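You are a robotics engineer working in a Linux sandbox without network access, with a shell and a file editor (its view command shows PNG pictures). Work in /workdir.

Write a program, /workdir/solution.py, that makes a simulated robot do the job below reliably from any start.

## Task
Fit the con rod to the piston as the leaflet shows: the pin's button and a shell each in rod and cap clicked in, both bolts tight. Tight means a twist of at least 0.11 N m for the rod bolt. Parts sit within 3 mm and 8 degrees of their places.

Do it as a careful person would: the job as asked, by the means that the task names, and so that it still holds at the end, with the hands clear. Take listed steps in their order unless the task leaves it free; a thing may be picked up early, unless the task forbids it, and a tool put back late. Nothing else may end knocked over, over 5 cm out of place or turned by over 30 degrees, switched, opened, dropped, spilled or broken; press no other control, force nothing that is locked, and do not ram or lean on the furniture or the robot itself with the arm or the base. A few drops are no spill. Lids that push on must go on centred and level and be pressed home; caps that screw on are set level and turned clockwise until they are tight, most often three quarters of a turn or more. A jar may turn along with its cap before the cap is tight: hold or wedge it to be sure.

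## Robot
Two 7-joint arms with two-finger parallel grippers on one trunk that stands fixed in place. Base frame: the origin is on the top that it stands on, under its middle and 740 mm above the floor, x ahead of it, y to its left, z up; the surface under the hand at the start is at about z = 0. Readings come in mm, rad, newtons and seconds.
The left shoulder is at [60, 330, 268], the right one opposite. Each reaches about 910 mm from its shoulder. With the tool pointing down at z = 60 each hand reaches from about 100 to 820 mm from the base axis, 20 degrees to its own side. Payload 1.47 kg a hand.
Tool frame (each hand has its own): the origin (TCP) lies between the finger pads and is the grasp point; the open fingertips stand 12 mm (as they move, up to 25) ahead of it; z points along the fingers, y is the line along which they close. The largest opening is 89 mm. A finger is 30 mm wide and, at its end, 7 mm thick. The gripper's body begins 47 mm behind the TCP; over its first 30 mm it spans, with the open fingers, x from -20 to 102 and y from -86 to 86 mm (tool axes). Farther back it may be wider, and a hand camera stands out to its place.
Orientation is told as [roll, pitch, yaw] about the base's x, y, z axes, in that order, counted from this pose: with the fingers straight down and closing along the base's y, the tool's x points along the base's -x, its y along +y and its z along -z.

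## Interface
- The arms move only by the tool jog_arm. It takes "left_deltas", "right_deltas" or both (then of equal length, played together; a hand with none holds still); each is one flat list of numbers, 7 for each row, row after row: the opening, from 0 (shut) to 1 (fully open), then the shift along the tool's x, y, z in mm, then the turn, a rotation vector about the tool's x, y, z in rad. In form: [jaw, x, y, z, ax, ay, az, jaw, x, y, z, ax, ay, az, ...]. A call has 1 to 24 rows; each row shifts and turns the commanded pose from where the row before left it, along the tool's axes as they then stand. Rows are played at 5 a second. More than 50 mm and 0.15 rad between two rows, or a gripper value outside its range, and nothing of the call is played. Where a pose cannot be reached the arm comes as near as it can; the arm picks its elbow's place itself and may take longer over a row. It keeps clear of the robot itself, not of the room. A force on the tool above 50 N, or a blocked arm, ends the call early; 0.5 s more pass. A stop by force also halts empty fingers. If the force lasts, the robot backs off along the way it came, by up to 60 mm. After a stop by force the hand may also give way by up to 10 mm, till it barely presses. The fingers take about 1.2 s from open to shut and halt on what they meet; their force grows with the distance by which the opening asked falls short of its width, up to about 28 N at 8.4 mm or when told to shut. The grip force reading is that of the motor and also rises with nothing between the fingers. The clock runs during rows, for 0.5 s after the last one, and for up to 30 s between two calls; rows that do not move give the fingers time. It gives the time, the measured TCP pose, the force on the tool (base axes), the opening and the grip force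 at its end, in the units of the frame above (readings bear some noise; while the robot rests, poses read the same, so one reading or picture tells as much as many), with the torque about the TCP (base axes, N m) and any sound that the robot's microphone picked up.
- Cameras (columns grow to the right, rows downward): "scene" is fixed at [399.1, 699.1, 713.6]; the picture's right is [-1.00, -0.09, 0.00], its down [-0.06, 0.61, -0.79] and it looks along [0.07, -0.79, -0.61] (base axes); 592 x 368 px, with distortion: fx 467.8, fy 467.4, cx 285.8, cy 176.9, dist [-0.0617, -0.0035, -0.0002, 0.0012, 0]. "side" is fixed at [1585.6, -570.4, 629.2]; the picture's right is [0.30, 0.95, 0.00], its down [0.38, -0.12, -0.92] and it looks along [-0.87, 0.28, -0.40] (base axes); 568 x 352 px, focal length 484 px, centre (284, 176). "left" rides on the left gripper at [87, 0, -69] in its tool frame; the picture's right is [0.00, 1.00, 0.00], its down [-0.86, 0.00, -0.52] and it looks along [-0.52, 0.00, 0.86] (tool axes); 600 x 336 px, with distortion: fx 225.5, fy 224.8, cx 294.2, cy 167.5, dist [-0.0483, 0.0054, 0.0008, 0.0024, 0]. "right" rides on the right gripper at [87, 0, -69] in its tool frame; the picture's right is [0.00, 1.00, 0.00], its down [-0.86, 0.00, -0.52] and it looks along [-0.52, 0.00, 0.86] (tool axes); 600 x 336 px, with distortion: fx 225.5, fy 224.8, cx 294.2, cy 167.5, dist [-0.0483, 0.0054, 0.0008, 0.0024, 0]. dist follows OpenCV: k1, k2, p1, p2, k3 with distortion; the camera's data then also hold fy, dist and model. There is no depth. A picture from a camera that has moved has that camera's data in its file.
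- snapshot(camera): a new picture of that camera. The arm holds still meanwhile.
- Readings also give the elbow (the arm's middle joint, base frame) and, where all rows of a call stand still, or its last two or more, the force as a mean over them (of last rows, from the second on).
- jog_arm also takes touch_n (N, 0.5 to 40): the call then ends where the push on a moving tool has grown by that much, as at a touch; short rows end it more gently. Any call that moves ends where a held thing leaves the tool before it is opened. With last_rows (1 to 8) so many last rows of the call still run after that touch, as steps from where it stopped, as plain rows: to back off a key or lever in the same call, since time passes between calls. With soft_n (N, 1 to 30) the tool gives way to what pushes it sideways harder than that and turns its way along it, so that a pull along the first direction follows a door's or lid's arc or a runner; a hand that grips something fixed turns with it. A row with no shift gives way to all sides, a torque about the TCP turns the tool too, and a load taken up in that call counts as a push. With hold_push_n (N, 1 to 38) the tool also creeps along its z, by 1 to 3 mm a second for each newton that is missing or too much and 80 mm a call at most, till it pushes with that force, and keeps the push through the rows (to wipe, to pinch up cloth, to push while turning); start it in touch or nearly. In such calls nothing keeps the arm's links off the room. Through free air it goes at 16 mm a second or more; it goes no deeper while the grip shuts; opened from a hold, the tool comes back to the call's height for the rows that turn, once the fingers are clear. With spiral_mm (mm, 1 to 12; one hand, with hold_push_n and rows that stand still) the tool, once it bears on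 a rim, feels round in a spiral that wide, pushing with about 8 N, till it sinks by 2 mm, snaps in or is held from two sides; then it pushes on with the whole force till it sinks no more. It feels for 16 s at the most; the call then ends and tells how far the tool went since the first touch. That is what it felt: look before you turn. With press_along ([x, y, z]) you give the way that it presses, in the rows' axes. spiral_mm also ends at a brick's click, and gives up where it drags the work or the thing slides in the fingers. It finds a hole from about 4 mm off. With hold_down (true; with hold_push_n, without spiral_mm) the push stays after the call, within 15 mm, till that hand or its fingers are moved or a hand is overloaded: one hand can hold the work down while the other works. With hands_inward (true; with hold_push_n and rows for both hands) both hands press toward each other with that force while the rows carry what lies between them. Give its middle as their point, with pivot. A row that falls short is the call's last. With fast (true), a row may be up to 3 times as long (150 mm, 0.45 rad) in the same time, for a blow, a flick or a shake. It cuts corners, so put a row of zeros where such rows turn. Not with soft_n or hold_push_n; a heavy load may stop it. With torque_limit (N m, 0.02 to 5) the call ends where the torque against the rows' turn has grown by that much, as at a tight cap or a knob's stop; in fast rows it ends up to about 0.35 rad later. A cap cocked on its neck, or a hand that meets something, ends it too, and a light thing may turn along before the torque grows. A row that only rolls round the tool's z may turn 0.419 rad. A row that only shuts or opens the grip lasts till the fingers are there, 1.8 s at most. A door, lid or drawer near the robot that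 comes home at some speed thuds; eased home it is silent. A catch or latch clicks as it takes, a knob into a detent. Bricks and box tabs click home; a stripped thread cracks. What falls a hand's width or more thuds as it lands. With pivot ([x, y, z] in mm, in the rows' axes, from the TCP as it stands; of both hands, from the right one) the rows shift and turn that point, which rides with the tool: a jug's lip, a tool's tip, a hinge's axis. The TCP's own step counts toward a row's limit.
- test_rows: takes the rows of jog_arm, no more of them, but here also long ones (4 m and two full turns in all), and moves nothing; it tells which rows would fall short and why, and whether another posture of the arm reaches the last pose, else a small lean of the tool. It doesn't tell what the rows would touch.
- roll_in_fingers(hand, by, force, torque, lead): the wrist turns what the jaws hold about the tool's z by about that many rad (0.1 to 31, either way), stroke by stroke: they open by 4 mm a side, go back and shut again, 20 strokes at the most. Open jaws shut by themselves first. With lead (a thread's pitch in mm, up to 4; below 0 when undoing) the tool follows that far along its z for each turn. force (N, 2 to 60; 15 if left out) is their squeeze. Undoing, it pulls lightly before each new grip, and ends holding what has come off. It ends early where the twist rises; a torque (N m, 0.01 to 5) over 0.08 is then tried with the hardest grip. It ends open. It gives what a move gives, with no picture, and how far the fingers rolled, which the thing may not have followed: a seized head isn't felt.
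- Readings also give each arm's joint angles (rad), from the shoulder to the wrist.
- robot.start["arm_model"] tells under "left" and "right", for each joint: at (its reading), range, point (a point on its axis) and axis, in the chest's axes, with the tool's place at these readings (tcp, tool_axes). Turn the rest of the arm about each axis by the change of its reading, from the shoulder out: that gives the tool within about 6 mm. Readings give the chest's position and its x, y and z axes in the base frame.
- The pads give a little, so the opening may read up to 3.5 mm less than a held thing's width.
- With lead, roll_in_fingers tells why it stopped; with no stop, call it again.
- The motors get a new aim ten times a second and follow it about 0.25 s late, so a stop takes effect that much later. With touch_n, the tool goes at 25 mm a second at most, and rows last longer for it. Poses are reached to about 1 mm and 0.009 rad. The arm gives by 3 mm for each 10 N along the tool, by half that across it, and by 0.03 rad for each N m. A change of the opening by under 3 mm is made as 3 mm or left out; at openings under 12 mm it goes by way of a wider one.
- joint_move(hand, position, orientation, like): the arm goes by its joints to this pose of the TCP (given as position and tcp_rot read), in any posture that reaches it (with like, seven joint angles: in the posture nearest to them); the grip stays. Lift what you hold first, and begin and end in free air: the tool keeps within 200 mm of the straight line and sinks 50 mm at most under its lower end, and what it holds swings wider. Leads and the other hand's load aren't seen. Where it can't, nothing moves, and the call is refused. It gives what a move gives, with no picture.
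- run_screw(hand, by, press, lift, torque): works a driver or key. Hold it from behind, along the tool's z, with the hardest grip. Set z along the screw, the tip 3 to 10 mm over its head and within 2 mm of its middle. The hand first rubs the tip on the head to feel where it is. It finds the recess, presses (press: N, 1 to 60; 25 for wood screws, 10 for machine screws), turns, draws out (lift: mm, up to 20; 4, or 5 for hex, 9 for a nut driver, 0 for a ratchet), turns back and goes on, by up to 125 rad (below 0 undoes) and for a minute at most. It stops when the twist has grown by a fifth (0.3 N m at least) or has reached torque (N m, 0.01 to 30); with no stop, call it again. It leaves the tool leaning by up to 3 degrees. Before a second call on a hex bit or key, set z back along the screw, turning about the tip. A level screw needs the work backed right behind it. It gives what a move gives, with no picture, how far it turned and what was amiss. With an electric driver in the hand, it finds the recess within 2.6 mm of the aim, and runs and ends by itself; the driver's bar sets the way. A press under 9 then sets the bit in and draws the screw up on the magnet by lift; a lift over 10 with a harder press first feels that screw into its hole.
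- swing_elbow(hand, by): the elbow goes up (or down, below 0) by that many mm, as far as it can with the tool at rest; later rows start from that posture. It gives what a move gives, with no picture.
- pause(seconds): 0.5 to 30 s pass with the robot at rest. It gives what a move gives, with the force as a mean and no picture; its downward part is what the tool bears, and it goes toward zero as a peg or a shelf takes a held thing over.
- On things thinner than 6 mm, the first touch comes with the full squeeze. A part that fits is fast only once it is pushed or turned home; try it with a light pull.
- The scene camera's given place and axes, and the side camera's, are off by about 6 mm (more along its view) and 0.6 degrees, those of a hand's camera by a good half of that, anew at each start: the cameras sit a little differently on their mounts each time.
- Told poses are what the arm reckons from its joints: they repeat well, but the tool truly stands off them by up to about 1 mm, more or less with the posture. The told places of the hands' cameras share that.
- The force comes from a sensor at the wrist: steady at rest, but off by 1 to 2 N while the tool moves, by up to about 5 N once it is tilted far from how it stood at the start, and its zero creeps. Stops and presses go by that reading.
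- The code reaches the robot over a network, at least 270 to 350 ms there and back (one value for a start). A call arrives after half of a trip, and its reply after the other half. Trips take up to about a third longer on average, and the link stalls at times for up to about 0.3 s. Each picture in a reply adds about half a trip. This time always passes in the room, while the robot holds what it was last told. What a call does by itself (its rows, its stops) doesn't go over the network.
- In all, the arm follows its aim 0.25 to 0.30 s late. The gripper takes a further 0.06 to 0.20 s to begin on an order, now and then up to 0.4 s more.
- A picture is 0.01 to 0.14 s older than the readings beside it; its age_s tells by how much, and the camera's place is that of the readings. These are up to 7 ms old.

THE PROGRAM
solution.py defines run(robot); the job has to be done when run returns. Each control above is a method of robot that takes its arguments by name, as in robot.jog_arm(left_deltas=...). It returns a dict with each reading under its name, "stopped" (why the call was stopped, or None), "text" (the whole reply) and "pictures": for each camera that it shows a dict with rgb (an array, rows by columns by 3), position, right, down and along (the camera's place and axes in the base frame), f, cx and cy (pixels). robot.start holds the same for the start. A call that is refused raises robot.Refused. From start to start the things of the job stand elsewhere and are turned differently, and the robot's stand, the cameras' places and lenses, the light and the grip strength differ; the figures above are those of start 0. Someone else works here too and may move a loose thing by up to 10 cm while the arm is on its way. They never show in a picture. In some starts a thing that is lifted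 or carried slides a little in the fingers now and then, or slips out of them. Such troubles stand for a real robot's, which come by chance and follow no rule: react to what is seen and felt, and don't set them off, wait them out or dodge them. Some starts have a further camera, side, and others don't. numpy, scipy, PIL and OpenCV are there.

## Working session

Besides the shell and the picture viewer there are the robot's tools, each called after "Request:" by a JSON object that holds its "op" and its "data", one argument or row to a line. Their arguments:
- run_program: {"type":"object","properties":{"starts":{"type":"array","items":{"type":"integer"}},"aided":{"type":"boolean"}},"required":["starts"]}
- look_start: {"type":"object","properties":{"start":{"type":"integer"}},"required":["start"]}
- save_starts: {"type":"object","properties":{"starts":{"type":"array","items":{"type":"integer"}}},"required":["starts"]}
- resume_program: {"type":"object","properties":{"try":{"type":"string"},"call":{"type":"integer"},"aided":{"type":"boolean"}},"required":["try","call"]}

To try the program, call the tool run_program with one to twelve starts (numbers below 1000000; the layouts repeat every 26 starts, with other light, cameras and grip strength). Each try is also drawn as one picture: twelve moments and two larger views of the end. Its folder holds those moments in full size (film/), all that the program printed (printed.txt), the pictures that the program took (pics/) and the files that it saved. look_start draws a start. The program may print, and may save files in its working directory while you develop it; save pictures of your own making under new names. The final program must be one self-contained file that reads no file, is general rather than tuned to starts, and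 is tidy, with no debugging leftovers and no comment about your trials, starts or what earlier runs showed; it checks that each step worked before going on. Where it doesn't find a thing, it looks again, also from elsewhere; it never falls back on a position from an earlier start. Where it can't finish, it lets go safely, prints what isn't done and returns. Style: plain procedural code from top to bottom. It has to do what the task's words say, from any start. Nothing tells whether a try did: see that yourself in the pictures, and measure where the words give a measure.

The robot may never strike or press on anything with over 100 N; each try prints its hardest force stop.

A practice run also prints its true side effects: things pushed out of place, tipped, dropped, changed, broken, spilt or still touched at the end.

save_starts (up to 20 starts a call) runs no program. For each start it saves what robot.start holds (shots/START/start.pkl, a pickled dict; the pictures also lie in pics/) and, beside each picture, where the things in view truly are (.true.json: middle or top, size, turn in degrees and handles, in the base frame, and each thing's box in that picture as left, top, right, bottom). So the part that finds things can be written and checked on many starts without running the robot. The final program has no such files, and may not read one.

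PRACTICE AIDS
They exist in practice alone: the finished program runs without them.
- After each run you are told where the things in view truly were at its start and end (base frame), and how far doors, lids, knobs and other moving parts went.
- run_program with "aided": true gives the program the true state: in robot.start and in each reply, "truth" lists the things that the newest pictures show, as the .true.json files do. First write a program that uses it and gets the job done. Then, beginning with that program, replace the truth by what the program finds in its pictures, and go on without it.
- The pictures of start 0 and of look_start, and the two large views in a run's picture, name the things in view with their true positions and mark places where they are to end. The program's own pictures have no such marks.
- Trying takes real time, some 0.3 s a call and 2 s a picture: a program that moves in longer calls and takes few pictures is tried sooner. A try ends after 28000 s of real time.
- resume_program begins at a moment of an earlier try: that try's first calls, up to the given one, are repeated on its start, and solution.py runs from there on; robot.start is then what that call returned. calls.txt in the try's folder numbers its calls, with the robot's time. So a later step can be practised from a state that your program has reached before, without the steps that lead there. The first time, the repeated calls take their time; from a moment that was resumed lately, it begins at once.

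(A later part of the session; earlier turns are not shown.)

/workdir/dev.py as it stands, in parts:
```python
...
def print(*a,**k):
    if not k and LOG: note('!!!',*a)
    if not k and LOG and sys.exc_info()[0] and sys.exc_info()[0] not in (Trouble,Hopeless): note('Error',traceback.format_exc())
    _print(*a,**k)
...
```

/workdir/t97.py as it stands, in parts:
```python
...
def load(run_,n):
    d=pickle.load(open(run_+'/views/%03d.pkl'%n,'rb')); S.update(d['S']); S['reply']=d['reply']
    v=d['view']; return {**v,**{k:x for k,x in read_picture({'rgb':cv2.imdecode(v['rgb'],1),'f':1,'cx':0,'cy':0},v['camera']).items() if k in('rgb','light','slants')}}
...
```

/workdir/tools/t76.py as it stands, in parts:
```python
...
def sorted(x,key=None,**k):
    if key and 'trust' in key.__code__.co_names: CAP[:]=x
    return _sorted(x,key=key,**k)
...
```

```bash
cd /workdir && cat src/58_grasp.py; cat src/40_fit.py
```

```text
# ----------------------------------------------------------------------------------------------
# Choosing a hand and a hold
# ----------------------------------------------------------------------------------------------
def holds(point, closing, lead, depth, width, tilts, fits=True, cost=0.0, margin=8.0):
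    """Ways to hold a part: dicts with its pose in the tool frame, and whether it can be fitted from there.

    The fingers close along `closing` on `width`, and come at `point` along `lead`, tilted about the closing
    axis. Their foremost edge or corner ends `depth` beyond that point. All this is in the part's frame.
    The tilts come in the order of preference."""
    found = []
    for rank, tilt in enumerate(tilts):
        for side in SIDES:
            R = axes(rot(closing * rad(tilt)) @ lead, side * closing)
            way = lead @ R
            share = np.clip(way[0] / 0.35, -1, 1)
            corner = np.array([13 * share, 0, tip(width) - 2])
            ahead = 2 + 13 * abs(way[0]) * (1 - abs(share))
            tool = frame(np.asarray(point) + lead * (depth - ahead) - R @ corner, R)
            found.append({"part": inv(tool), "pad": corner - 5 * EZ, "width": width, "open": min(width + 2 * margin, FULL_GAP),
                          "fits": fits, "cost": cost + 0.25 * rank})
    return found


def fingertips(point, tilts=(0,), closing=EX):
    """Ways to set shut fingers on a point of a part."""
    return holds(point, closing, -EZ, 0, 0, tilts, margin=0)


def spins(count):
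    return [turn(EZ, a) for a in np.arange(count) * 2 * np.pi / count]


def rolled(found, angles):
    """The same holds further round a ring."""
    return [{**hold, "part": hold["part"] @ turn(EY, rad(angle)), "cost": hold["cost"] + abs(angle) / 20} for angle in angles for hold in found]


SHELL_HOLDS = (rolled(holds((0, 0, -25.1), EY, -EZ, -2.5, 22, (0,)), (0, 18, -18))
               + holds((0, 0, 0), EX, -EZ, 12, 50, (0, 20), False, 0.3) + holds((0, -12, 0), EX, -EZ, 20, 50, (45,), False, 0.5)
               + holds((0, -5, 0), EX, EZ, -1.5, 50, (-60,), False, 0.5))
CAP_HOLDS = (rolled(holds((0, 0, 32.5), EY, -EZ, 12, 24, (0,)), (0, 15, -15)) + holds((32, 0, 0), EY, EZ, 16, 24, (0,), False)
             + holds((27, 0, 0), EY, EZ, 20, 24, (25, -25, 45, -45), False, 0.3) + holds((BOLT_SPAN + 2, 0, 17), EZ, EY, 9, 34, (0, 30, -30), False, 1))
HOLDS = {"rod": holds((0, 0, -78), EX, EY, 9.5, 26.5, (-30, -42, -18, -7), margin=5) + holds((0, 0, -55), EX, EY, 9.5, 29, (10, 28), False),
         "pin": holds((0, 4, 31.3), EX, -EZ, 15, 23.8, (65, 78, 50, 90)),
         "button": holds((0, 0, 20), EX, -EZ, 6.8, 23.8, (45, 58, 32, 75, 90)) + holds((0, 0, 0), EX, EZ, 8, 11, (0, 25), False)
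         + holds((0, 0, 20), EX, -EZ, 8, 23.8, (0,), False),
         "dowel": holds((0, 0, 8), EX, -EZ, 6.5, 12, (0,)) + holds((0, -4, 8), EX, -EZ, 8.3, 12, (22,), cost=0.7)
         + holds((0, 0, 14), EX, -EY, 4.5, 12, (0,), cost=1) + holds((0, 0, 0), EX, -EY, 4.5, 12, (0, 40), False)
         + holds((0, 0, 0), EZ, -EY, 4.5, 16, (0, 40), False) + holds((0, -22, 8), EX, -EZ, 14.3, 12, (20, 14), False, 2)
         + holds((0, 0, 20), EX, -EY, 4.5, 12, (12,), False, 2) + holds((-20, 0, 0), EZ, -EY, 4.5, 16, (12,), False, 2),
         "copper shell": SHELL_HOLDS, "bright shell": SHELL_HOLDS, "cap": CAP_HOLDS, "lined cap": CAP_HOLDS,
         "bolt": holds((0, 0, 7), EX, -EY, 6, 16, (35, 22, 48, 10)) + holds((0, 0, 0), EX, -EY, 6, 16, (-15, -35), False)}
ROUND = ("pin", "button", "dowel", "bolt")
SPINS = {kind: spins(12 if kind in ROUND else 2) for kind in HOLDS}
SAME = {kind: SPINS[kind] + [UPSIDE_DOWN @ G for G in SPINS[kind] if kind in ("pin", "dowel")] for kind in HOLDS}

ASSEMBLY = ("piston", "rod", "lined cap")  # what the fingers may touch at a seat

# The way of each part into its seat, in the seat's frame: from where it is aimed to where it is let go.
SHELL_WAY = [shift(z=38), shift(z=2.7)]
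WAYS = {"rod": [shift(0, -90, 45), shift(z=45), shift()], "pin": [shift(z=70), shift(z=21)], "button": [shift(z=20), shift(z=0.5)],
        "dowel": [shift(z=20), shift()], "copper shell": SHELL_WAY, "bright shell": SHELL_WAY, "lined cap": [shift(z=24), shift()],
        "bolt": [shift(z=58), shift(z=21)]}


def cover_balls(kind, X):
    """Balls that cover a part at the pose X."""
    cells, member = np.unique(np.round((POINTS[kind] - MIDDLE[kind]) / 18), axis=0, return_inverse=True)
    groups = [apply(X, POINTS[kind][member.ravel() == i]) for i in range(len(cells))]
    return np.array([[*group.mean(axis=0), norm(group - group.mean(axis=0), axis=1).max()] for group in groups])


def passage(poses, gaps, skip):
    """A cost for leading the gripper through the poses with these openings; infinite if it does not fit.

    The fingers may touch the obstacles that are named in skip."""
    stations = np.array(dense(poses, 12, 0.1))
    balls = np.concatenate([gripper_balls(gap) for gap in gaps])
    fingers = balls[:, 3] < 5
    near, low = tool_room(stations, balls[fingers], skip)
    if near.min() < 0.5 or low.min() < 0.8:
        return np.inf
    wide = min(np.min(tool_room(stations, balls[~fingers])), allowed_room(stations, balls).min() + 1.5)
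    return 1.5 * max(1 - near.min() / 6, 0) ** 2 + 2.5 * max(1 - wide / 18, 0) ** 2 if wide > 1.5 else np.inf


def cheapest(options, hands=HANDS, toward=None):
    """The best of options (dicts with poses and a cost) with the hand for it and its postures, or None.

    The more often a step has failed, the more chance has a say, so that it is not tried the same way again."""
    best = None
    options = [{**option, "cost": option["cost"] + RANDOM.uniform(0, 0.6 * np.clip(S["failures"] - 1, 0, 6))} for option in options]
    for option in sorted(options, key=lambda o: o["cost"]):
        if option["cost"] + 0.3 >= (best["cost"] if best else np.inf):
            break
        for hand in hands:
            cost, q = course(hand, option["poses"], toward=toward)
            if len(q) and (not best or option["cost"] + cost[0] < best["cost"]):
                best = {**option, "cost": option["cost"] + cost[0], "postures": q, "hand": hand}
    return best


def pick_options(part, hold):
    """Ways to take a part from the bench with a hold: the poses for a first look, for a second one and for the grasp."""
    found = []
    for G in SAME[part["kind"]]:
        grasp = part["T"] @ G @ inv(hold["part"])
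        too_low = max(1.5 - tool_room([grasp], gripper_balls(hold["width"])[:20])[1][0], 0)
        if grasp[2, 2] > -0.45 or abs(grasp[2, 1]) > 0.55 or too_low > min(hold["width"] / 4, 6):
            continue
        grasp = moved(grasp, too_low * EZ)
        for back, opening, extra in ((EZ, hold["open"], 0), (-grasp[:3, 2], hold["open"], 0.3), (EZ, hold["width"] + 7, 1)):
            poses = [moved(grasp, 50 * back + 60 * EZ), moved(grasp, 50 * back), grasp]
            cost = passage(poses, (opening, hold["width"]), [part["name"]])
            if cost < np.inf:
                found.append({"poses": poses, "hold": hold, "open": opening, "T": part["T"] @ G, "cost": cost + extra + 3 * abs(grasp[2, 1])})
            if cost < 0.5:
                break
    return found


def place_options(seat, turns, way, hold, touched=()):
    """Ways to lead what a hold has along its way into a seat: a pose further out, the poses of that way, and the retreat."""
    found, skip = [], [*ASSEMBLY, *touched] + [part["name"] for part in S["loose"] if gap_between(part["T"], seat)[0] < 5]
    for G in turns:
        poses = [seat @ G @ station @ inv(hold["part"]) for station in way]
        if poses[0][2, 2] > 0.1:
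            continue
        leave = poses[-1] @ shift(z=-55)
        cost = passage([poses[-1], leave], [hold["open"]], skip)
        for first in (moved(poses[0], 55 * EZ), poses[0] @ shift(z=-55)) if cost < np.inf else ():
            more = passage([first, *poses], [hold["width"]], skip)
            if more < np.inf:
                found.append({"poses": [first, *poses, leave], "hold": hold, "turn": G, "cost": max(cost, more)})
            if more < 0.5:
                break
    return found


def swaps(kind, giving):
    """The holds that the other hand can take while one has a part: (cost, number of the hold, its pose in the first tool's frame)."""
    own = np.concatenate([gripper_balls(gap) for gap in (giving["width"], giving["width"] + 8)])
    found = []
    for number, hold in enumerate(HOLDS[kind] if kind in ("pin", "button", "lined cap") else []):
        balls = np.concatenate([gripper_balls(gap) for gap in (hold["width"], hold["open"])])
        poses = np.array([giving["part"] @ G @ inv(hold["part"]) for G in SAME[kind]])
        poses = poses[poses[:, 2, 2] < 0.3]
        if len(poses):
            centres = poses[:, None, :3, 3] + balls[:, :3] @ np.swapaxes(poses[:, :3, :3], 1, 2)
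            room = np.min([apart(centres - back * poses[:, None, :3, 2], balls[:, 3], own) for back in (0, 12)], axis=0)
            found += [(4 + 2 * max(1 - r / 8, 0) ** 2 + 0.5 * (1 + T[2, 2]), number, T) for r, T in zip(room, poses) if r > 1.0]
    return found


def seat_options(kind, seat, hold, gone):
    """Ways to lead a part into its seat with a hold, once the loose parts of some kinds are gone."""
    loose = S["loose"]
    set_loose([part for part in loose if part["kind"] not in gone])
    found = place_options(seat, SPINS[kind], WAYS[kind], hold) if hold["fits"] else []
    set_loose(loose)
    return found


def free_way(kind, seat):
    """The best way into a seat with any hold, were no loose parts about; its cost is infinite if there is none."""
    options = [{**option, "cost": option["cost"] + hold["cost"]} for hold in HOLDS[kind] for option in seat_options(kind, seat, hold, HOLDS)]
    return cheapest(options) or {"cost": np.inf}


def prospects(kind, seat):
    """For each hand and hold, what it would cost to get a part from there into its seat, with two handovers at most,
    and the posture for that if it needs none."""
    found = {}
    for number, hold in enumerate(HOLDS[kind]):
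        options = seat_options(kind, seat, hold, [kind])
        for hand in HANDS:
            best = cheapest(options, [hand])
            found[hand, number] = (best["cost"] + hold["cost"], best["postures"][0]) if best else (np.inf, None)
    offers = [swaps(kind, hold) for hold in HOLDS[kind]]
    for _ in range(2):
        found = {(hand, number): min([found[hand, number]] + [(HOLDS[kind][number]["cost"] + cost + found[OTHER[hand], other][0], None)
                                                              for cost, other, _ in offers[number]], key=lambda entry: entry[0])
                 for hand, number in found}
    return found


def plan_pick(part, onward):
    """The best way to take a part, given the prospects from there on."""
    best, options = None, {}
    for (hand, number), (later, toward) in sorted(onward.items(), key=lambda entry: entry[1][0]):
        if later + 0.5 >= (best["cost"] if best else np.inf):
            break
        if number not in options:
            options[number] = pick_options(part, HOLDS[part["kind"]][number])
        option = cheapest(options[number], [hand], toward)
        if option and (not best or option["cost"] + later < best["cost"]):
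            best = {**option, "cost": option["cost"] + later, "later": later}
    return best


# ----------------------------------------------------------------------------------------------
# Shapes, and fitting their edges to pictures. A shape is a set of prisms with points on their edges.
# ----------------------------------------------------------------------------------------------
ALONG_X = frame(R=np.array([[0.0, 0, 1], [1, 0, 0], [0, 1, 0]]))  # for prisms drawn in (y, z)
ALONG_Y = frame(R=np.array([[1.0, 0, 0], [0, 0, -1], [0, 1, 0]]))  # for prisms drawn in (x, z)


def arc(radius, first, last, centre=(0, 0), step=15):
    angles = rad(np.linspace(first, last, int(np.ceil(abs(last - first) / step)) + 1))
    return np.add(centre, radius * np.c_[np.cos(angles), np.sin(angles)])


def circle(radius, centre=(0, 0), step=15):
    return arc(radius, 0, 360, centre, step)[:-1]


def prism(T, low, high, outline, *holes):
    """The outline with its holes, drawn out from low to high along the z axis of T."""
    loops = []
    for loop, sense in [(outline, 1)] + [(hole, -1) for hole in holes]:
        loop = np.array(loop, float)
        area = np.sum(loop[:, 0] * np.roll(loop[:, 1], -1) - loop[:, 1] * np.roll(loop[:, 0], -1))
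        loops.append(loop if area * sense > 0 else loop[::-1])
    return {"T": T, "low": min(low, high), "high": max(low, high), "loops": loops,
            "a": np.concatenate(loops), "b": np.concatenate([np.roll(loop, -1, axis=0) for loop in loops])}


def cuboid(xs, ys, zs):
    return prism(np.eye(4), *zs, [(xs[0], ys[0]), (xs[1], ys[0]), (xs[1], ys[1]), (xs[0], ys[1])])


def tube(low, high, radius, bore=0, centre=(0, 0)):
    return prism(np.eye(4), low, high, circle(radius, centre), *([circle(bore, centre)] if bore else []))


def placed(T, prisms):
    return [{**p, "T": T @ p["T"]} for p in prisms]


def within(p, xy):
    """Which points lie inside the outline of a prism."""
    a, b = p["a"], p["b"]
    spans = (a[:, 1] > xy[:, 1:]) != (b[:, 1] > xy[:, 1:])
    slope = (b[:, 0] - a[:, 0]) / np.where(a[:, 1] == b[:, 1], 1, b[:, 1] - a[:, 1])
    return np.sum(spans & (xy[:, :1] < a[:, 0] + (xy[:, 1:] - a[:, 1]) * slope), axis=1) % 2 == 1


def buried(prisms, points):
    inside = np.zeros(len(points), bool)
    for p in prisms:
        local = apply(inv(p["T"]), points)
        near = (local[:, 2] > p["low"]) & (local[:, 2] < p["high"])
        inside[near] |= within(p, local[near, :2])
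    return inside


def hidden(prisms, points, eye):
    """Which points the prisms hide from an eye."""
    covered = np.zeros(len(points), bool)
    for p in prisms:
        back = inv(p["T"])
        local = apply(back, points)
        ray = apply(back, eye) - local
        ends = np.sort((np.array([p["low"], p["high"]]) - local[:, 2:]) / (ray[:, 2:] + 1e-9), axis=1).clip(0, 1)
        start, end = local[:, :2] + ends[:, :1] * ray[:, :2], local[:, :2] + ends[:, 1:] * ray[:, :2]
        near = (~covered & (ends[:, 0] < ends[:, 1]) & (np.maximum(start, end) > p["a"].min(axis=0)).all(axis=1)
                & (np.minimum(start, end) < p["a"].max(axis=0)).all(axis=1))
        if near.any():
            start, way, side = start[near], (end - start)[near], p["b"] - p["a"]
            dx, dy = p["a"][:, 0] - start[:, :1], p["a"][:, 1] - start[:, 1:]
            cross = way[:, :1] * side[:, 1] - way[:, 1:] * side[:, 0] + 1e-12
            s, t = (dx * side[:, 1] - dy * side[:, 0]) / cross, (dx * way[:, 1:] - dy * way[:, :1]) / cross
            covered[near] = ((s > 0) & (s < 1) & (t >= 0) & (t < 1)).any(axis=1) | within(p, start)
    return covered


def shape(prisms, spacing=1.5):
    """Prisms with points on their edges: each with the edge's direction and the normals of its two faces."""
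    rows = []
    for p in prisms:
        own, length = [], p["high"] - p["low"]
        count = max(1, int(length / spacing))
        levels = p["low"] + (np.arange(count) + 0.5) / count * length
        for loop in p["loops"]:
            sides = np.c_[np.roll(loop, -1, axis=0) - loop, np.zeros(len(loop))]
            ways = unit(sides)
            normals = np.cross(ways, EZ)
            for i, corner in enumerate(loop):
                count = max(1, int(norm(sides[i]) / spacing))
                for level, face in ((p["low"], -EZ), (p["high"], EZ)):
                    own += [[np.r_[corner, level] + sides[i] * (k + 0.5) / count, ways[i], normals[i], face] for k in range(count)]
                own += [[np.r_[corner, level], EZ, normals[i - 1], normals[i]] for level in levels]
        own = np.array(own) @ p["T"][:3, :3].T
        own[:, 0] += p["T"][:3, 3]
        rows.append(own)
    rows = np.concatenate(rows)
    rows = rows[np.random.default_rng(0).permutation(len(rows))]
    sharp = np.sum(rows[:, 2] * rows[:, 3], axis=1) < 0.75
    aside = 0.2 * (rows[:, 2] - rows[:, 3])
    seam = sharp & (buried(prisms, rows[:, 0] + aside) | buried(prisms, rows[:, 0] - aside))
    return {"prisms": prisms, "edges": rows[~seam], "sharp": sharp[~seam]}


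def read_picture(picture, camera):
    """A picture with its camera's pose and lens, ready for fitting."""
    rgb = picture["rgb"].astype(np.float32)
    soft = cv2.GaussianBlur(rgb, (0, 0), 1.0)
    gx, gy = cv2.Sobel(soft, -1, 1, 0, scale=1 / 8), cv2.Sobel(soft, -1, 0, 1, scale=1 / 8)
    xx, xy, yy = (gx * gx).sum(axis=2), (gx * gy).sum(axis=2), (gy * gy).sum(axis=2)
    return {"rgb": rgb, "light": (rgb / 255) ** 2.2, "camera": camera, "slants": np.dstack([xx, xy, yy]) / (xx + yy + 40)[..., None],
            "focal": np.array([picture["f"], picture.get("fy", picture["f"])]), "centre": np.array([picture["cx"], picture["cy"]]),
            "dist": np.array(picture.get("dist", np.zeros(5)))}


def distort(view, xy):
    k1, k2, p1, p2, k3 = view["dist"]
    x, y = xy[..., 0], xy[..., 1]
    r = np.minimum(x * x + y * y, 3.5)
    gain = 1 + r * (k1 + r * (k2 + r * k3))
    return np.stack([x * gain + 2 * p1 * x * y + p2 * (r + 2 * x * x), y * gain + p1 * (r + 2 * y * y) + 2 * p2 * x * y], axis=-1)


def project(view, points):
    """Pixels of points; those behind the camera fall far outside the picture."""
    local = apply(inv(view["camera"]), points)
    xy = np.clip(local[..., :2] / np.maximum(local[..., 2:], 1e-3), -8, 8)
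    return distort(view, xy) * view["focal"] + view["centre"]


def sight(view, pixels, height):
    """Where the rays through pixels meet the level plane at this height."""
    xy = wanted = (np.asarray(pixels, float) - view["centre"]) / view["focal"]
    for _ in range(6):
        xy = xy + wanted - distort(view, xy)
    rays = np.concatenate([xy, np.ones(xy.shape[:-1] + (1,))], axis=-1) @ view["camera"][:3, :3].T
    eye = view["camera"][:3, 3]
    return eye + rays * (height - eye[2]) / np.minimum(rays[..., 2:], -1e-3)


def framed(view, pixels, margin=2):
    return np.all((pixels > margin) & (pixels < np.array(view["rgb"].shape[1::-1]) - 1 - margin), axis=-1)


def sample(image, pixels):
    """Image values at pixels (n x m x 2); zero outside the image."""
    pixels = pixels.astype(np.float32)
    return cv2.remap(image, pixels[..., 0], pixels[..., 1], cv2.INTER_LINEAR)


def silhouette(view, prisms):
    """The pixels that the prisms cover."""
    mask = np.zeros(view["rgb"].shape[:2], np.uint8)
    for p in prisms:
        ends = [np.c_[xy, np.full(len(xy), z)] for xy, z in ((p["a"], p["low"]), (p["b"], p["low"]), (p["b"], p["high"]), (p["a"], p["high"]))]
        points = apply(p["T"], np.stack(ends, axis=1))
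        ahead = apply(inv(view["camera"]), points)[..., 2] > 5
        walls = np.round(project(view, points) * 16).astype(np.int32)
        for wall in walls[ahead.all(axis=1)]:
            cv2.fillConvexPoly(mask, wall, 1, shift=4)
        for end in (0, 3):
            if ahead[:, end].all():
                cv2.fillPoly(mask, np.split(walls[:, end].copy(), np.cumsum([len(loop) for loop in p["loops"]])[:-1]), 1, shift=4)
    return mask


def seen_edges(view, model, T, cover=()):
    """The points on the shape's edges that the view shows, about one in 2 x 2 pixels: places, pixels and normals."""
    eye = apply(inv(T), view["camera"][:3, 3])
    edges = model["edges"]
    facing = np.sum((eye - edges[:, :1]) * edges[:, 2:], axis=2) > 0
    edges = edges[np.where(model["sharp"], facing.any(axis=1), facing[:, 0] != facing[:, 1])]
    pixels = project(view, apply(T, edges[:, 0]))
    inside = framed(view, pixels, 4)
    edges, pixels = edges[inside], pixels[inside]
    lifted = edges[:, 0] + 0.15 * unit(edges[:, 2] + edges[:, 3])
    free = ~hidden(model["prisms"] + placed(inv(T), cover), lifted, eye)
    edges, pixels = edges[free], pixels[free]
    first = np.unique((pixels // 2) @ [1, 1000], return_index=True)[1]
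    edges, pixels = edges[first], pixels[first]
    points = apply(T, edges[:, 0])
    way = unit(project(view, points + 0.1 * edges[:, 1] @ T[:3, :3].T) - pixels)
    return points, pixels, way[:, ::-1] * [1, -1]


def edge_offsets(view, pixels, normals, reach):
    """How far along each normal the picture's nearest edge lies, and how clear it is (0 to 1)."""
    steps = np.arange(-reach - 1.5, reach + 1.51, 0.5)
    line = pixels[:, None] + steps[:, None] * normals[:, None]
    aside = normals[:, None, ::-1] * [1, -1]
    profile = sum(sample(view["light"], line + s * aside) for s in (-1, 0, 1)) / 3
    profile = profile * 116 / (profile.mean(axis=(1, 2), keepdims=True) + 0.004) ** 0.545
    slope = norm(profile[:, 4:] + profile[:, 3:-1] - profile[:, 1:-3] - profile[:, :-4], axis=2) / 3
    before, middle, after, steps = slope[:, :-2], slope[:, 1:-1], slope[:, 2:], steps[3:-3]
    clear = np.where((middle >= before) & (middle > after), middle ** 2 / (middle ** 2 + 100), 0)
    best = np.arange(len(pixels)), np.argmax(np.sqrt(middle) * clear * np.exp(-(steps / reach) ** 2), axis=1)
    fine = 0.25 * (before[best] - after[best]) / np.minimum(before[best] - 2 * middle[best] + after[best], -1e-6)
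    return steps[best[1]] + fine.clip(-0.3, 0.3), clear[best]


def freedoms(pivot, R, shifts, turns):
    """The ways that a pose may be off: along the axes of R and about them through a pivot, by about so many mm and degrees.

    Each is a row with the shift at the base's origin and the turn."""
    ways = np.zeros((6, 6))
    ways[:3, :3], ways[3:, 3:] = R.T * np.array(shifts)[:, None], R.T * rad(turns)[:, None]
    ways[3:, :3] = np.cross(pivot, ways[3:, 3:])
    return ways[np.r_[shifts, turns] > 0]


def displaced(T, move):
    pivot = T[:3, 3]
    half = rot(move[3:] / 2)
    return frame(pivot + half @ (move[:3] + np.cross(move[3:], pivot)), half @ half @ T[:3, :3])


def align(sights, search):
    """Finds by how much of each way the shapes have to move to lie on the pictures' edges.

    A sight is a view, a shape, its pose, its ways, and prisms that stand in front of it.
    Gives the amounts, and the share of the shapes' edges that were found."""
    count = len(sights[0][3])
    amount = np.zeros(count)
    for spread, reach in ([(1.0, 0), (0.3, 0)] if search else []) + [(0, 2.5), (0, 2.0), (0, 1.5), (0, None)]:
        seen = []
        for view, model, T, ways, cover in sights:
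            points, pixels, normals = seen_edges(view, model, displaced(T, amount @ ways), cover)
            if len(points):
                speed = ways[:, :3] + np.cross(ways[:, 3:], points[:, None])
                seen.append((view, pixels, normals, (project(view, points[:, None] + 0.01 * speed) - pixels[:, None]) * 100))
        if sum(len(s[1]) for s in seen) < 8:
            return amount, 0.0
        if spread:
            tries = RANDOM.normal(size=(int(1500 * spread), count)) * spread
            tries[0] = 0
            worth = []
            for view, pixels, normals, motion in seen:
                some = slice(None, None, len(pixels) // 200 + 1)
                x, y = normals[some].T
                slants = sample(view["slants"], pixels[some] + np.tensordot(tries, motion[some], (1, 1)))
                worth.append(np.sum(slants * np.c_[x * x - 0.4 * y * y, 2.8 * x * y, y * y - 0.4 * x * x].astype(np.float32), axis=2))
            amount = amount + tries[np.argmax(np.hstack(worth).mean(axis=1) - 0.006 * np.sum((amount + tries) ** 2, axis=1))]
            continue
        offset, clear = np.hstack([edge_offsets(view, pixels, normals, reach or 1.5) for view, pixels, normals, _ in seen])
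        if reach is None:
            return amount, float(np.mean(clear * np.exp(-(offset / 0.9) ** 2)))
        J = np.concatenate([np.sum(motion * normals[:, None], axis=2) for _, _, normals, motion in seen])
        trust = clear * np.concatenate([np.full(len(s[1]), min(1.0, 150 / len(s[1]))) for s in seen])
        step = np.zeros(count)
        for _ in range(4):
            weight = trust / (1 + ((offset - J @ step) / (0.3 * reach)) ** 2)
            step = np.linalg.solve(J.T @ (J * weight[:, None]) + np.eye(count), J.T @ (weight * offset) - amount)
        amount = amount + step


def fit(views, model, T, ways, cover=(), search=True):
    """The pose near T at which a shape fits these hand views best, and how well it does."""
    amount, quality = align([(view, model, T, ways, view["gripper"] + list(cover)) for view in views], search)
    return displaced(T, amount @ ways), quality
```

```bash
cd /workdir && cat > tools/where.py <<'P'
import json,glob,numpy as np,sys,cv2
run=sys.argv[1]; P=np.array(sys.argv[2:5],float); lo=int(sys.argv[5]); N=int(sys.argv[6]) if len(sys.argv)>6 else 12
out=[]
for f in sorted(glob.glob(f'runs/{run}/pics/*.json'),key=lambda f:int(f.split('/')[-1].split('_')[0])):
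    n=int(f.split('/')[-1].split('_')[0])
    if n<lo: continue
    j=json.load(open(f)); r,d,a=(np.array(j[k]) for k in('right','down','along')); q=P-j['position']
    if q@a<30: continue
    x,y=q@r/(q@a),q@d/(q@a); k=j.get('dist',[0,0]); rr=x*x+y*y; g=1+k[0]*rr+k[1]*rr*rr
    u,v=x*g*j['f']+j['cx'],y*g*j['f']+j['cy']
    if 30<u<570 and 30<v<306 and rr<2: out.append((q@a,n,f,u,v))
ims=[]
for dist,n,f,u,v in sorted(out)[:N]:
    im=cv2.imread(f[:-5]+'.png'); h=int(45*225/dist)+8
    c=cv2.resize(cv2.getRectSubPix(im,(2*h,2*h),(u,v)),(256,256),interpolation=cv2.INTER_CUBIC)
    c=(255*(c/255)**0.7).astype(np.uint8); cv2.putText(c,f'{n} {dist:.0f}',(4,16),0,0.5,(0,255,255),1); ims.append(c)
while len(ims)%5: ims.append(ims[0]*0)
cv2.imwrite('v/a.png',np.vstack([np.hstack(ims[i:i+5]) for i in range(0,len(ims),5)])); print(len(out))
P
python3 tools/where.py 082_start403 337 -115 18 520 15; python3 tools/falls.py all | tail -130
```

```text
47
bolt         04012/ jog at [130, 102, 71] step [0, 0, 40] went [-15, 26] 29
bolt         039105 jog at [33, -91, 77] step [-1, 1, 49] went [214, -94] 233
bolt         046161 jog at [170, 115, 80] step [0, 0, 48] went [-30, 4] 30
bolt         046177 jog at [150, 47, 81] step [0, 0, 50] went [-134, -242] 276
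bolt         060312 jog at [163, -31, 86] step [-1, -1, 56] went [-192, -88] 211
bolt         039122 jog at [327, -44, 90] step [0, 1, 58] went [17, -64] 66
bolt         046164 joi at [0, -137, 94] step [-59, 51, -6] went [308, 329] 450
bolt         04010/ jog at [29, -117, 94] step [-1, 1, 63] went [-24, 1] 24
bolt         080395 jog at [353, -81, 98] step [0, 0, 67] went [-103, -33] 108
bolt         048182 jog at [-14, -108, 99] step [0, 0, 68] went [166, 90] 189
bolt         077381 jog at [90, -158, 99] step [0, 0, 69] went [276, 250] 371
bolt         071331 jog at [143, 201, 99] step [0, 0, 68] went [-72, 113] 134
bolt         077381 joi at [272, -83, 100] step [0, 0, 0] went [-17, 167] 167
bolt         03719/ joi at [142, 201, 100] step [0, 1, 0] went [96, -79] 124
bolt         048182 joi at [-122, -127, 111] step [-84, -33, 13] went [-13, -12] 17
bolt         048205 joi at [274, 38, 119] step [-41, 31, 20] went [-29, -108] 111
bolt         077387 joi at [237, 57, 145] step [-38, 19, 24] went [-129, -40] 134
bolt         071330 joi at [245, -69, 146] step [-28, -6, 16] went [85, -72] 111
bolt         0315/l joi at [214, -29, 176] step [-72, 0, 35] went [15, -10] 17
bolt         051264 joi at [204, 10, 197] step [-113, 13, 97] went [86, -43] 96
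bolt         0315/l joi at [213, -95, 206] step [-48, 0, 27] went [86, 45] 97
bolt         071333 joi at [189, 332, 246] step [-24, 25, 46] -> lost
bolt         080397 joi at [116, -44, 258] step [-18, 5, 42] went [-280, -22] 281
bright shell 077384 jog at [-223, 121, 70] step [0, 0, 43] went [1, -6] 6
bright shell 0412/l jog at [-272, 7, 88] step [0, 0, 59] went [-28, -15] 31
bright shell 03713/ jog at [20, -121, 96] step [0, 0, 69] went [38, -7] 38
bright shell 046177 joi at [-405, 26, 100] step [109, 123, 5] went [-16, -19] 25
bright shell 039105 joi at [-147, -90, 111] step [-67, 97, 15] went [-9, -5] 10
bright shell 077387 joi at [-129, 128, 112] step [-37, -13, 2] went [28, 9] 29
bright shell 0412/l joi at [-209, -83, 118] step [89, -75, 22] went [2, 8] 7
button       060317 jog at [133, -28, 42] step [-14, -36, -24] went [-9, 52] 53
button       055311 jog at [141, -25, 65] step [0, 0, 28] went [2, -2] 2
button       055299 joi at [2, -112, 67] step [-80, 45, -41] went [-33, 6] 33
button       04010/ jog at [-15, -78, 84] step [0, 1, 45] went [31, 3] 31
button       060318 joi at [-176, -5, 100] step [26, -106, 4] went [-25, 125] 127
button       039122 joi at [-83, -115, 134] step [42, -91, 25] went [32, 14] 34
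copper shell 039122 jog at [276, -140, 68] step [0, 0, 39] went [1, 0] 1
copper shell 080395 jog at [-131, 31, 87] step [0, 1, 59] went [-1, -8] 8
copper shell 080396 joi at [148, -110, 114] step [34, 5, -19] went [-15, -4] 15
copper shell 080396 joi at [-274, 69, 139] step [23, -20, 21] went [2, -4] 4
copper shell 080395 joi at [-125, 25, 249] step [16, -13, 43] went [-7, 5] 8
copper shell 0315/l joi at [-40, 9, 316] step [124, -143, 178] went [-41, 139] 144
dowel        046177 jog at [251, 144, 52] step [-1, 0, -88] went [-10, 9] 13
dowel        0317/l jog at [162, -157, 72] step [0, 0, 38] went [10, 252] 252
dowel        080395 jog at [116, -100, 76] step [0, 1, 43] went [174, 63] 184
dowel        046178 joi at [83, -166, 109] step [-107, 38, 7] went [58, 67] 89
dowel        077386 joi at [164, -185, 111] step [-27, 18, 9] went [-23, 87] 90
dowel        04010/ joi at [19, 196, 126] step [-23, -41, 22] went [14, 21] 25
dowel        046161 joi at [183, -67, 128] step [-107, -30, 26] went [37, -33] 49
dowel        056307 joi at [439, 288, 140] step [-114, -23, 3] went [68, 37] 77
dowel        048186 joi at [-241, 2, 294] step [-124, -191, 189] went [-17, 19] 25
lined cap    080396 jog at [-256, 219, 88] step [0, 0, 46] went [-27, -7] 28
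lined cap    048203 jog at [-147, 117, 89] step [0, -1, 47] went [25, -10] 27
lined cap    060312 jog at [-355, -147, 94] step [-1, 0, 50] went [-39, 1] 38
lined cap    048203 jog at [-144, 133, 103] step [0, 0, 62] went [24, -27] 36
lined cap    080396 jog at [-256, 209, 104] step [0, 0, 62] went [-31, 0] 30
lined cap    049228 jog at [-61, -122, 106] step [0, 0, 64] went [-52, 9] 52
lined cap    080397 jog at [-168, 8, 110] step [-1, 0, 68] went [26, 48] 54
lined cap    060318 joi at [-268, 205, 119] step [-10, -5, 10] went [32, -7] 33
lined cap    03719/ joi at [-52, 110, 120] step [12, 6, 14] went [-5, -14] 14
lined cap    048185 joi at [-316, 161, 130] step [8, 7, 12] went [-22, 29] 36
lined cap    077387 joi at [383, 112, 184] step [15, -42, 11] went [-14, -172] 172
lined cap    077384 joi at [118, -109, 219] step [-31, 16, 2] went [156, 239] 285
lined cap    071325 joi at [-303, -43, 227] step [-4, -22, 12] went [-42, -158] 163
lined cap    0413/l joi at [212, -16, 228] step [-48, 9, 34] went [68, -8] 68
lined cap    077387 joi at [332, 153, 241] step [-11, 37, 12] went [213, 119] 243
lined cap    051271 joi at [-209, 28, 245] step [-10, -64, 66] went [-96, 52] 109
lined cap    077387 joi at [-88, 166, 292] step [-1, -32, 20] went [-38, 8] 38
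pin          04117/ jog at [190, -149, 65] step [0, 1, 24] went [-10, 35] 36
pin          0421/l jog at [179, -119, 65] step [0, 0, 28] went [0, 38] 38
pin          0418/l jog at [141, -136, 67] step [-47, 6, 4] went [9, 49] 49
pin          048186 jog at [73, -131, 69] step [-106, -12, 4] went [-3, 8] 8
pin          077381 jog at [3, -138, 72] step [-176, -19, 7] went [7, 41] 41
pin          071333 joi at [210, 155, 77] step [-8, 52, -27] went [148, 52] 156
pin          077387 joi at [1, 139, 78] step [-4, -58, -12] went [-5, -48] 47
pin          077387 joi at [144, 366, 96] step [-54, 13, 1] went [37, 59] 70
pin          03713/ joi at [81, -139, 120] step [-97, -19, 15] went [-32, -105] 109
pin          03318/ joi at [15, -128, 126] step [-95, 15, -8] -> lost
pin          03319/ joi at [437, 18, 144] step [-10, -37, -38] went [-118, 58] 131
rod          0431/l jog at [-199, -51, 62] step [0, 0, 31] went [2, 0] 2
rod          0435/l jog at [-268, -123, 81] step [0, 0, 50] went [0, -2] 2
rod          03315/ jog at [-149, -88, 83] step [0, 1, 54] went [-2, 1] 1
rod          046177 jog at [-250, -173, 85] step [0, 0, 55] went [7, -2] 6
rod          04325/ jog at [-226, -77, 88] step [0, 0, 58] went [2, 1] 1
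rod          060319 jog at [-177, -170, 94] step [0, 0, 63] went [0, 4] 4
rod          077386 jog at [-199, -167, 99] step [0, 0, 69] went [1, 7] 6
rod          03321/ joi at [-286, -111, 105] step [-41, 59, 7] went [41, -46] 61
rod          039128 joi at [-136, -103, 125] step [117, -30, 26] went [-13, 39] 40
rod          046175 jog at [0, 70, 160] step [1, -37, 0] -> lost
rod          0404/l jog at [1, -109, 167] step [1, -4, 2] went [-45, 21] 49
rod          0406/l joi at [-8, 67, 168] step [-8, 37, 10] -> lost
rod          051275 joi at [3, 353, 171] step [-34, 76, -117] went [37, 31] 48
rod          04225/ joi at [-237, -41, 228] step [-20, 108, 113] went [-4, 3] 5
rod          03323/ joi at [-129, 68, 230] step [66, 50, -48] went [-12, -48] 49
rod          049228 joi at [-7, 98, 260] step [56, 15, -1] went [-8, 76] 76
rod          078375 jog at [-1, 0, 260] step [0, 1, 60] -> lost
rod          077375 jog at [1, 0, 260] step [1, 0, 60] -> lost
rod          0403/l joi at [-7, -88, 282] step [-100, 93, 139] went [87, -97] 130
98
```

View /workdir/v/a.png

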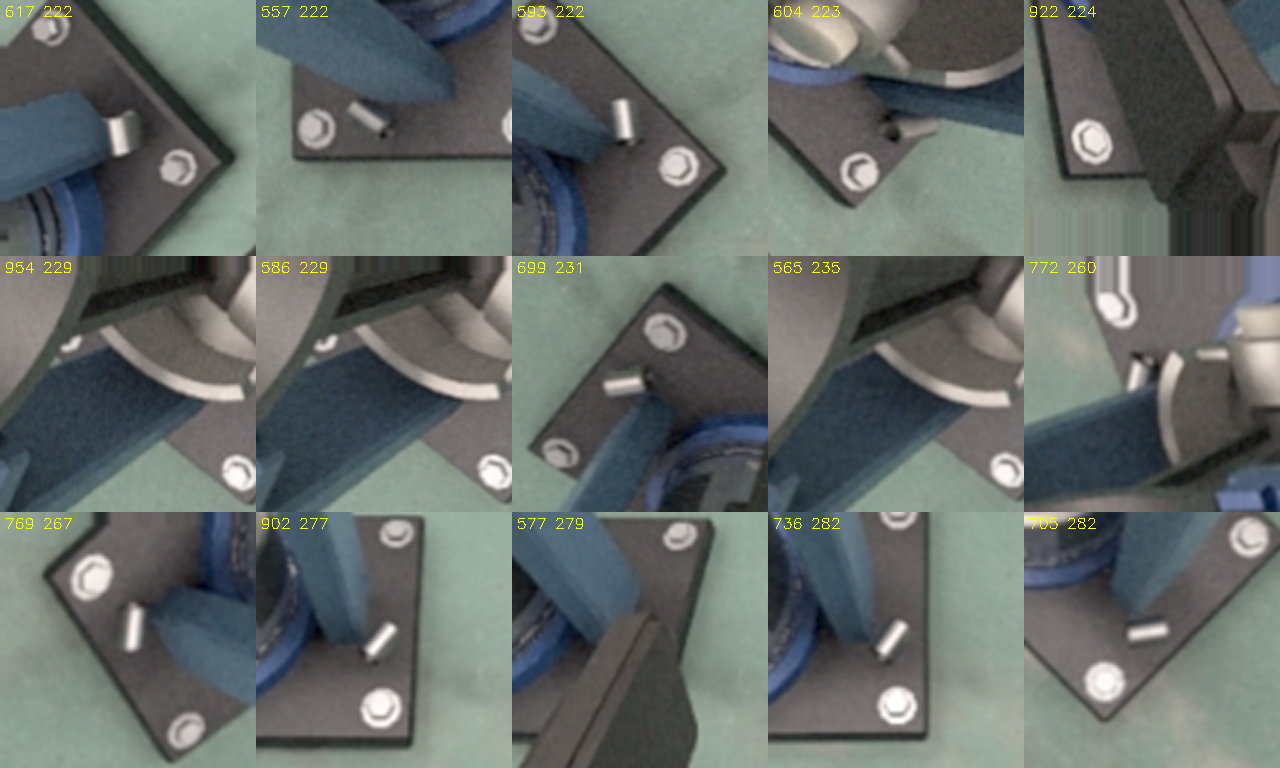

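```bash
cd /workdir && cat b.sh dev.py; ls *.py | head -50; cat runs/082_start403/calls.txt | sed -n 500,560p | tr '\n' ';'
```

```text
# sh b.sh [RUN_FOLDER FIRST_STEP LAST_STEP]: dev build, optionally resuming with the saved state of that step
cd /workdir; cat src/[1-7]*.py dev.py > solution.py
if [ -n "$1" ]; then python3 - "$@" <<'P'
import sys,pickle,re
d,i,j=sys.argv[1],int(sys.argv[2]),int(sys.argv[3])
st=pickle.dumps(pickle.load(open(f'runs/{d}/step{i}.pkl','rb'))['S']).hex()
open('solution.py','a').write(f"RESUME={(d,i,j)!r}\nSTATE={st!r}\n")
print([l for l in open(f'runs/{d}/log.txt') if l.startswith(f'===== {i} ')])
P
fi
python3 -m pyflakes solution.py 2>/dev/null | head

# ---------------- development helpers (not part of the final program)
import time,pickle,os,traceback,sys
np.set_printoptions(precision=2,suppress=True,linewidth=170)
def slim(v): return {**{k:x for k,x in v.items() if k not in ('light','slants','rgb','free','green','shade','foreign')},'rgb':v['rgb'].astype(np.uint8)}
def dump(tag,views=()):
    pickle.dump(dict(views=[slim(v) for v in views],S={k:x for k,x in S.items() if k not in ('robot','reply')},reply={k:x for k,x in S['reply'].items() if k!='pictures'}),open(tag+'.pkl','wb'))
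def T2vec(T): return np.r_[T[:3,3],np.degrees(rotvec(T[:3,:3]))]
class Logged:
    def __init__(s,robot): s.r=robot; s.start=robot.start; s.Refused=robot.Refused; s.f=open('log.txt','w'); s.n=0; s.t=time.time()
    def __getattr__(s,name):
        def f(**k):
            short={a[:(1 if 'deltas' in a else 4)]:(len(b)//7 if 'deltas' in a else np.round(b,2).tolist() if isinstance(b,list) else b) for a,b in k.items() if a not in('position','orientation','like','hand')}
            h=k.get('hand') or k.get('camera') or ('left' if 'left_deltas' in k else 'right'); s.n+=1
            due=LAST.get('left')==1 and LAST.get('drop') and h in S.get('held',{}) and len(S['held'])==1 and S['held'][h]['kind'] in KINDS and S['jaw'][h]==0
            if due and name=='jog_arm' and k.get('touch_n',8)==8 and len(k[h+'_deltas'])>28: k[h+'_deltas']=k[h+'_deltas'][:7*np.random.randint(2,len(k[h+'_deltas'])//7+1)]
            try: r=getattr(s.r,name)(**k)
            except s.Refused as e: s.n-=1; note('  ',name,short,'REFUSED',str(e)[:40],joints(h),np.array(k.get('like',0))*MIRROR[h],np.array(k.get('position',0)).round()); raise
            if not S.get('held'): LAST['left']=np.random.randint(1,SPAN) if np.random.uniform()<STRESS else 999
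            elif name in('joint_move','jog_arm') and h in S['held']: LAST['left']=LAST.get('left',999)-1
            if LAST.get('left')==0 and name in('joint_move','jog_arm') and h in S.get('held',{}) and len(S['held'])==1 and LAST.get('drop') and not r['stopped'] and due and (name=='joint_move' or k.get('touch_n',8)==8):
                LAST['drop']-=1; s.r.jog_arm(**{h+'_deltas':[min(1,(S['held'][h]['width']+25)/89),0,0,0,0,0,0]*2}); r=s.r.jog_arm(**{h+'_deltas':[0.]*14}); s.n+=2; r['stopped']='TEST DROP'
            if name=='snapshot': note(s.n,name,h); LAST['truth']=r.get('truth'); return r
            if 'like' in k: open('jm.txt','a').write(' '.join(map(str,[s.n,h,*np.round(k['like'],3),*r[h+'_joint angles'],*(arm_room(h,np.array([k['like'],r[h+'_joint angles']])*MIRROR[h]).round() if 'F' in S else (0,0))]))+'\n')
            extra=[l for l in r['text'].split('\n') if not l.startswith(('clock','left_','right_','chest','left joints','right joints','stopped','hardest press','stops so far'))]
            note(s.n,name[:5],h[0],short or '',r[h+'_position'],'f',r[h+'_contact_force'],'g',r[h+'_finger_gap'],(r['stopped'] or '').replace('the force on the tool changed by as much as was asked; the commanded pose now lies on the row','touch|').split('|')[0][:150],extra or '',('dq %.2f'%np.abs(np.array(r[h+'_joint angles'])-k['like']).max() if 'like' in k else ''))
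            return r
        return f
import re
def note(*a): print(re.sub(r'np.float64|array|[\'(){},]','',' '.join(map(str,a))).replace('  ',' '),file=LOG[0].f,flush=True)
LOG=[]; LAST={}
def logged(robot): LOG.append(Logged(robot)); return LOG[0]
_align=align
def align(sights,search):
    amount,q=_align(sights,search); LAST['all']=LAST.get('all',[])+[([(v,m,displaced(T,amount@w),c) for v,m,T,w,c in sights],q)]; return amount,q
def overlay(tag,sights):
    v=sights[-1][0]; px=[seen_edges(v,m,T,c)[1] for w,m,T,c in sights if w is v]
    a=np.concatenate(px) if len(sights)==1 or tag!='refresh' else px[-1]
    if not len(a): a=np.array([[200,100],[400,300]])
    lo,hi=np.maximum(a.min(0)-25,0).astype(int),(a.max(0)+25).astype(int); k=min(4,420/(hi-lo).max())
    im=cv2.resize((255*(v['rgb'][lo[1]:hi[1],lo[0]:hi[0],::-1]/255.)**.65).astype(np.uint8),None,fx=k,fy=k,interpolation=cv2.INTER_CUBIC)
    for i,p in enumerate(px):
        for x,y in (p-lo+.5)*k: cv2.circle(im,(int(x),int(y)),0,[(0,0,255),(0,255,255),(255,0,255),(255,255,0)][i%4],-1)
    os.makedirs('dbg',exist_ok=True); cv2.imwrite('dbg/%03d_%s.png'%(LOG[0].n,tag),im)
def watch(name,show):
    f=globals()[name]
    def g(*a,**k):
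        LAST['all']=[]; t=time.time(); before=dict(S.get('held',{})); r=f(*a,**k); qs=LAST['all']
        txt=show(r,before,*a)
        if txt is not None:
            note('   #',name,txt,np.array([q for _,q in qs[-4:]]) if name in DRAW else '','%.0fs'%(time.time()-t) if time.time()-t>3 else '')
            if name in DRAW and qs: overlay(name,max(qs[-4:] if name=='refresh' else qs[-1:],key=lambda e:e[1])[0] if name not in('examine','identify') else [(a[0][-1],SHAPES[r['kind']],r['T'],a[0][-1]['gripper'])] if name=='identify' else [(r,SHAPES[S['held'][a[0]]['kind']],r['tool']@S['held'][a[0]]['part'],gripper_prisms(a[0]))])
        return r
    globals()[name]=g
DRAW=('examine','refresh','insert_and_look','identify')
def _n(o): return o and (o['hand'],[i for k in HOLDS for i,h in enumerate(HOLDS[k]) if h is o['hold']][:1],round(o['cost'],1))
NAMES={'rod':'con rod','pin':'gudgeon pin','button':'pin button','dowel':'ring dowel','copper shell':'copper bearing shell','bright shell':'bright bearing shell','cap':'rod cap','lined cap':'rod cap','bolt':'rod bolt'}
def versus(kind,T,R):
    ts=[t for t in (LAST.get('truth') or []) if t['name']==NAMES[kind]]
    if not ts: return 'TRUE?'
    c=apply(T,MIDDLE[kind]); t=min(ts,key=lambda t:norm(t['centre']-c)); tilt=np.degrees(np.arccos(min(abs(T[2,2]),1)))
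    return 'TRUE',((t['centre']-c)@R).round(1),'tilt %d/%.0f'%(t['tilt'],tilt)
watch('examine',lambda r,b,h:(S['held'][h]['kind'],(T2vec(S['held'][h]['part']@inv(b[h]['part'])@frame(b[h]['pad']))-np.r_[b[h]['pad'],0,0,0]).round(1),versus(S['held'][h]['kind'],LAST['tool']@S['held'][h]['part'],pose(h)[:3,:3])))
watch('refresh',lambda r,b,v:(apply(r,v['tool'][:3,3])-v['tool'][:3,3],{n[:3]:T2vec(inv(S['F'])@fitted(n)).round(1).tolist() for n in ('piston','rod','lined cap') if n in S['fitted']},[(t['yaw'],t['centre'][2]) for t in LAST.get('truth') or [] if t['name']=='slipper piston']))
watch('identify',lambda r,b,vs,p:r and (r['kind'],r['rest'],round(r['score'],2),centre(r).round(),(centre(r)-centre(p)).round(1),versus(r['kind'],r['T'],np.eye(3))))
watch('review',lambda r,b,*a:[(p['kind'][:3]+str(p['rest']),int(100*p['score'])) for p in S['loose']])
watch('fetch',lambda r,b,*a:(r['hand'],round(r['cost'],1),r['poses'][1][:3,2]))
watch('take',lambda r,b,p,o:(p['kind'],_n(o)))
watch('press',lambda r,b,k,*a:(k,round(r,1)))
watch('insert',lambda r,b,n,k,s:(k,(inv(s())@fitted(n))[:3,3].round(1)))
watch('drag_clear',lambda r,b,p:(p['kind'],centre(p).round()));watch('turn_round',lambda r,b:'');watch('lay_aside',lambda r,b,p:p['kind']);watch('put_down',lambda r,b,*a:'');watch('hand_over',lambda r,b,*a:'')
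VIEWS=[]
_look=look
def look(hand):
    v=_look(hand); LAST['tool']=v['tool']; LAST['tools']=LAST.get('tools',[])[-3:]+[v['tool']]; m=slim(v); m['rgb']=cv2.imencode('.png',m['rgb'])[1]
    os.makedirs('views',exist_ok=True); pickle.dump(dict(view=m,truth=LAST.get('truth'),S={k:x for k,x in S.items() if k not in ('robot','reply')},reply={k:x for k,x in S['reply'].items() if k!='pictures'}),open('views/%03d.pkl'%LOG[0].n,'wb')); return v
_do_step=do_step
def do_step(name,*a):
    i=[s[0] for s in STEPS].index(name); LAST['drop']=DROPS; dump('step%d'%i)
    if i>=STOP: raise Hopeless('test ends')
    note('=====',i,name,'call',LOG[0].n,'%.0fs'%(time.time()-LOG[0].t)); _do_step(name,*a)
_print=print
def print(*a,**k):
    if not k and LOG: note('!!!',*a)
    if not k and LOG and sys.exc_info()[0] and sys.exc_info()[0] not in (Trouble,Hopeless): note('Error',traceback.format_exc())
    _print(*a,**k)
_run=run
def run(robot):
    robot=logged(robot)
    try: (resume(robot) if RESUME else _run(robot))
    except Hopeless as e: print('HOPELESS',e)
    except Exception: note(traceback.format_exc()); raise
    finally: note('===== end %.0fs'%(time.time()-LOG[0].t)); dump('end')
RESUME=None; STRESS=0; DROPS=1; STOP=99; SPAN=6; KINDS=list(HOLDS)
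def resume(robot):
    d,i,j=RESUME; S.update(pickle.loads(bytes.fromhex(STATE))); S.update(robot=robot,reply=robot.start); S.setdefault("not reached",{h:[] for h in HANDS}); S.setdefault("cast",{}); S.setdefault("reaches",0)
    for step in STEPS[i:j]: do_step(*step)
base.py
dev.py
exp.py
exp_jm.py
exp_lib.py
mk317.py
mk360.py
solution.py
t100.py
t101.py
t102.py
t103.py
t90.py
t91.py
t92.py
t93.py
t94.py
t95.py
t96.py
t97.py
t98.py
t99.py
500 962.2 s joint_move;501 964.4 s joint_move;502 966.8 s joint_move;503 968.4 s joint_move;504 968.8 s snapshot;505 972.1 s joint_move;506 974.6 s joint_move;507 976.1 s joint_move;508 976.4 s snapshot;509 979.1 s joint_move;510 980.9 s joint_move;511 981.2 s snapshot;512 983.6 s joint_move;513 984.9 s joint_move;514 985.4 s snapshot;515 988.8 s joint_move;516 991.3 s joint_move;517 993.0 s joint_move;518 994.5 s joint_move;519 996.2 s joint_move;520 997.8 s joint_move;521 998.1 s snapshot;522 1000.6 s joint_move;523 1000.9 s snapshot;524 1003.4 s joint_move;525 1003.9 s snapshot;526 1006.3 s joint_move;527 1007.8 s joint_move;528 1009.3 s joint_move;529 1011.0 s joint_move;530 1013.6 s joint_move;531 1016.2 s joint_move;532 1016.6 s snapshot;533 1019.1 s joint_move;534 1020.9 s joint_move;535 1022.7 s joint_move;536 1025.2 s joint_move;537 1026.8 s joint_move;538 1027.1 s snapshot;539 1029.3 s joint_move;540 1031.6 s joint_move;541 1033.2 s joint_move;542 1035.7 s joint_move;543 1036.1 s snapshot;544 1039.2 s joint_move;545 1041.7 s joint_move;546 1042.0 s snapshot;547 1045.6 s joint_move;548 1047.8 s joint_move;549 1048.2 s snapshot;550 1050.5 s joint_move;551 1052.9 s joint_move;552 1054.5 s joint_move;553 1056.9 s joint_move;554 1059.3 s joint_move;555 1061.1 s joint_move;556 1061.4 s snapshot;557 1064.4 s joint_move;558 1066.0 s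 joint_move;559 1066.3 s snapshot;560 1068.7 s joint_move;
```

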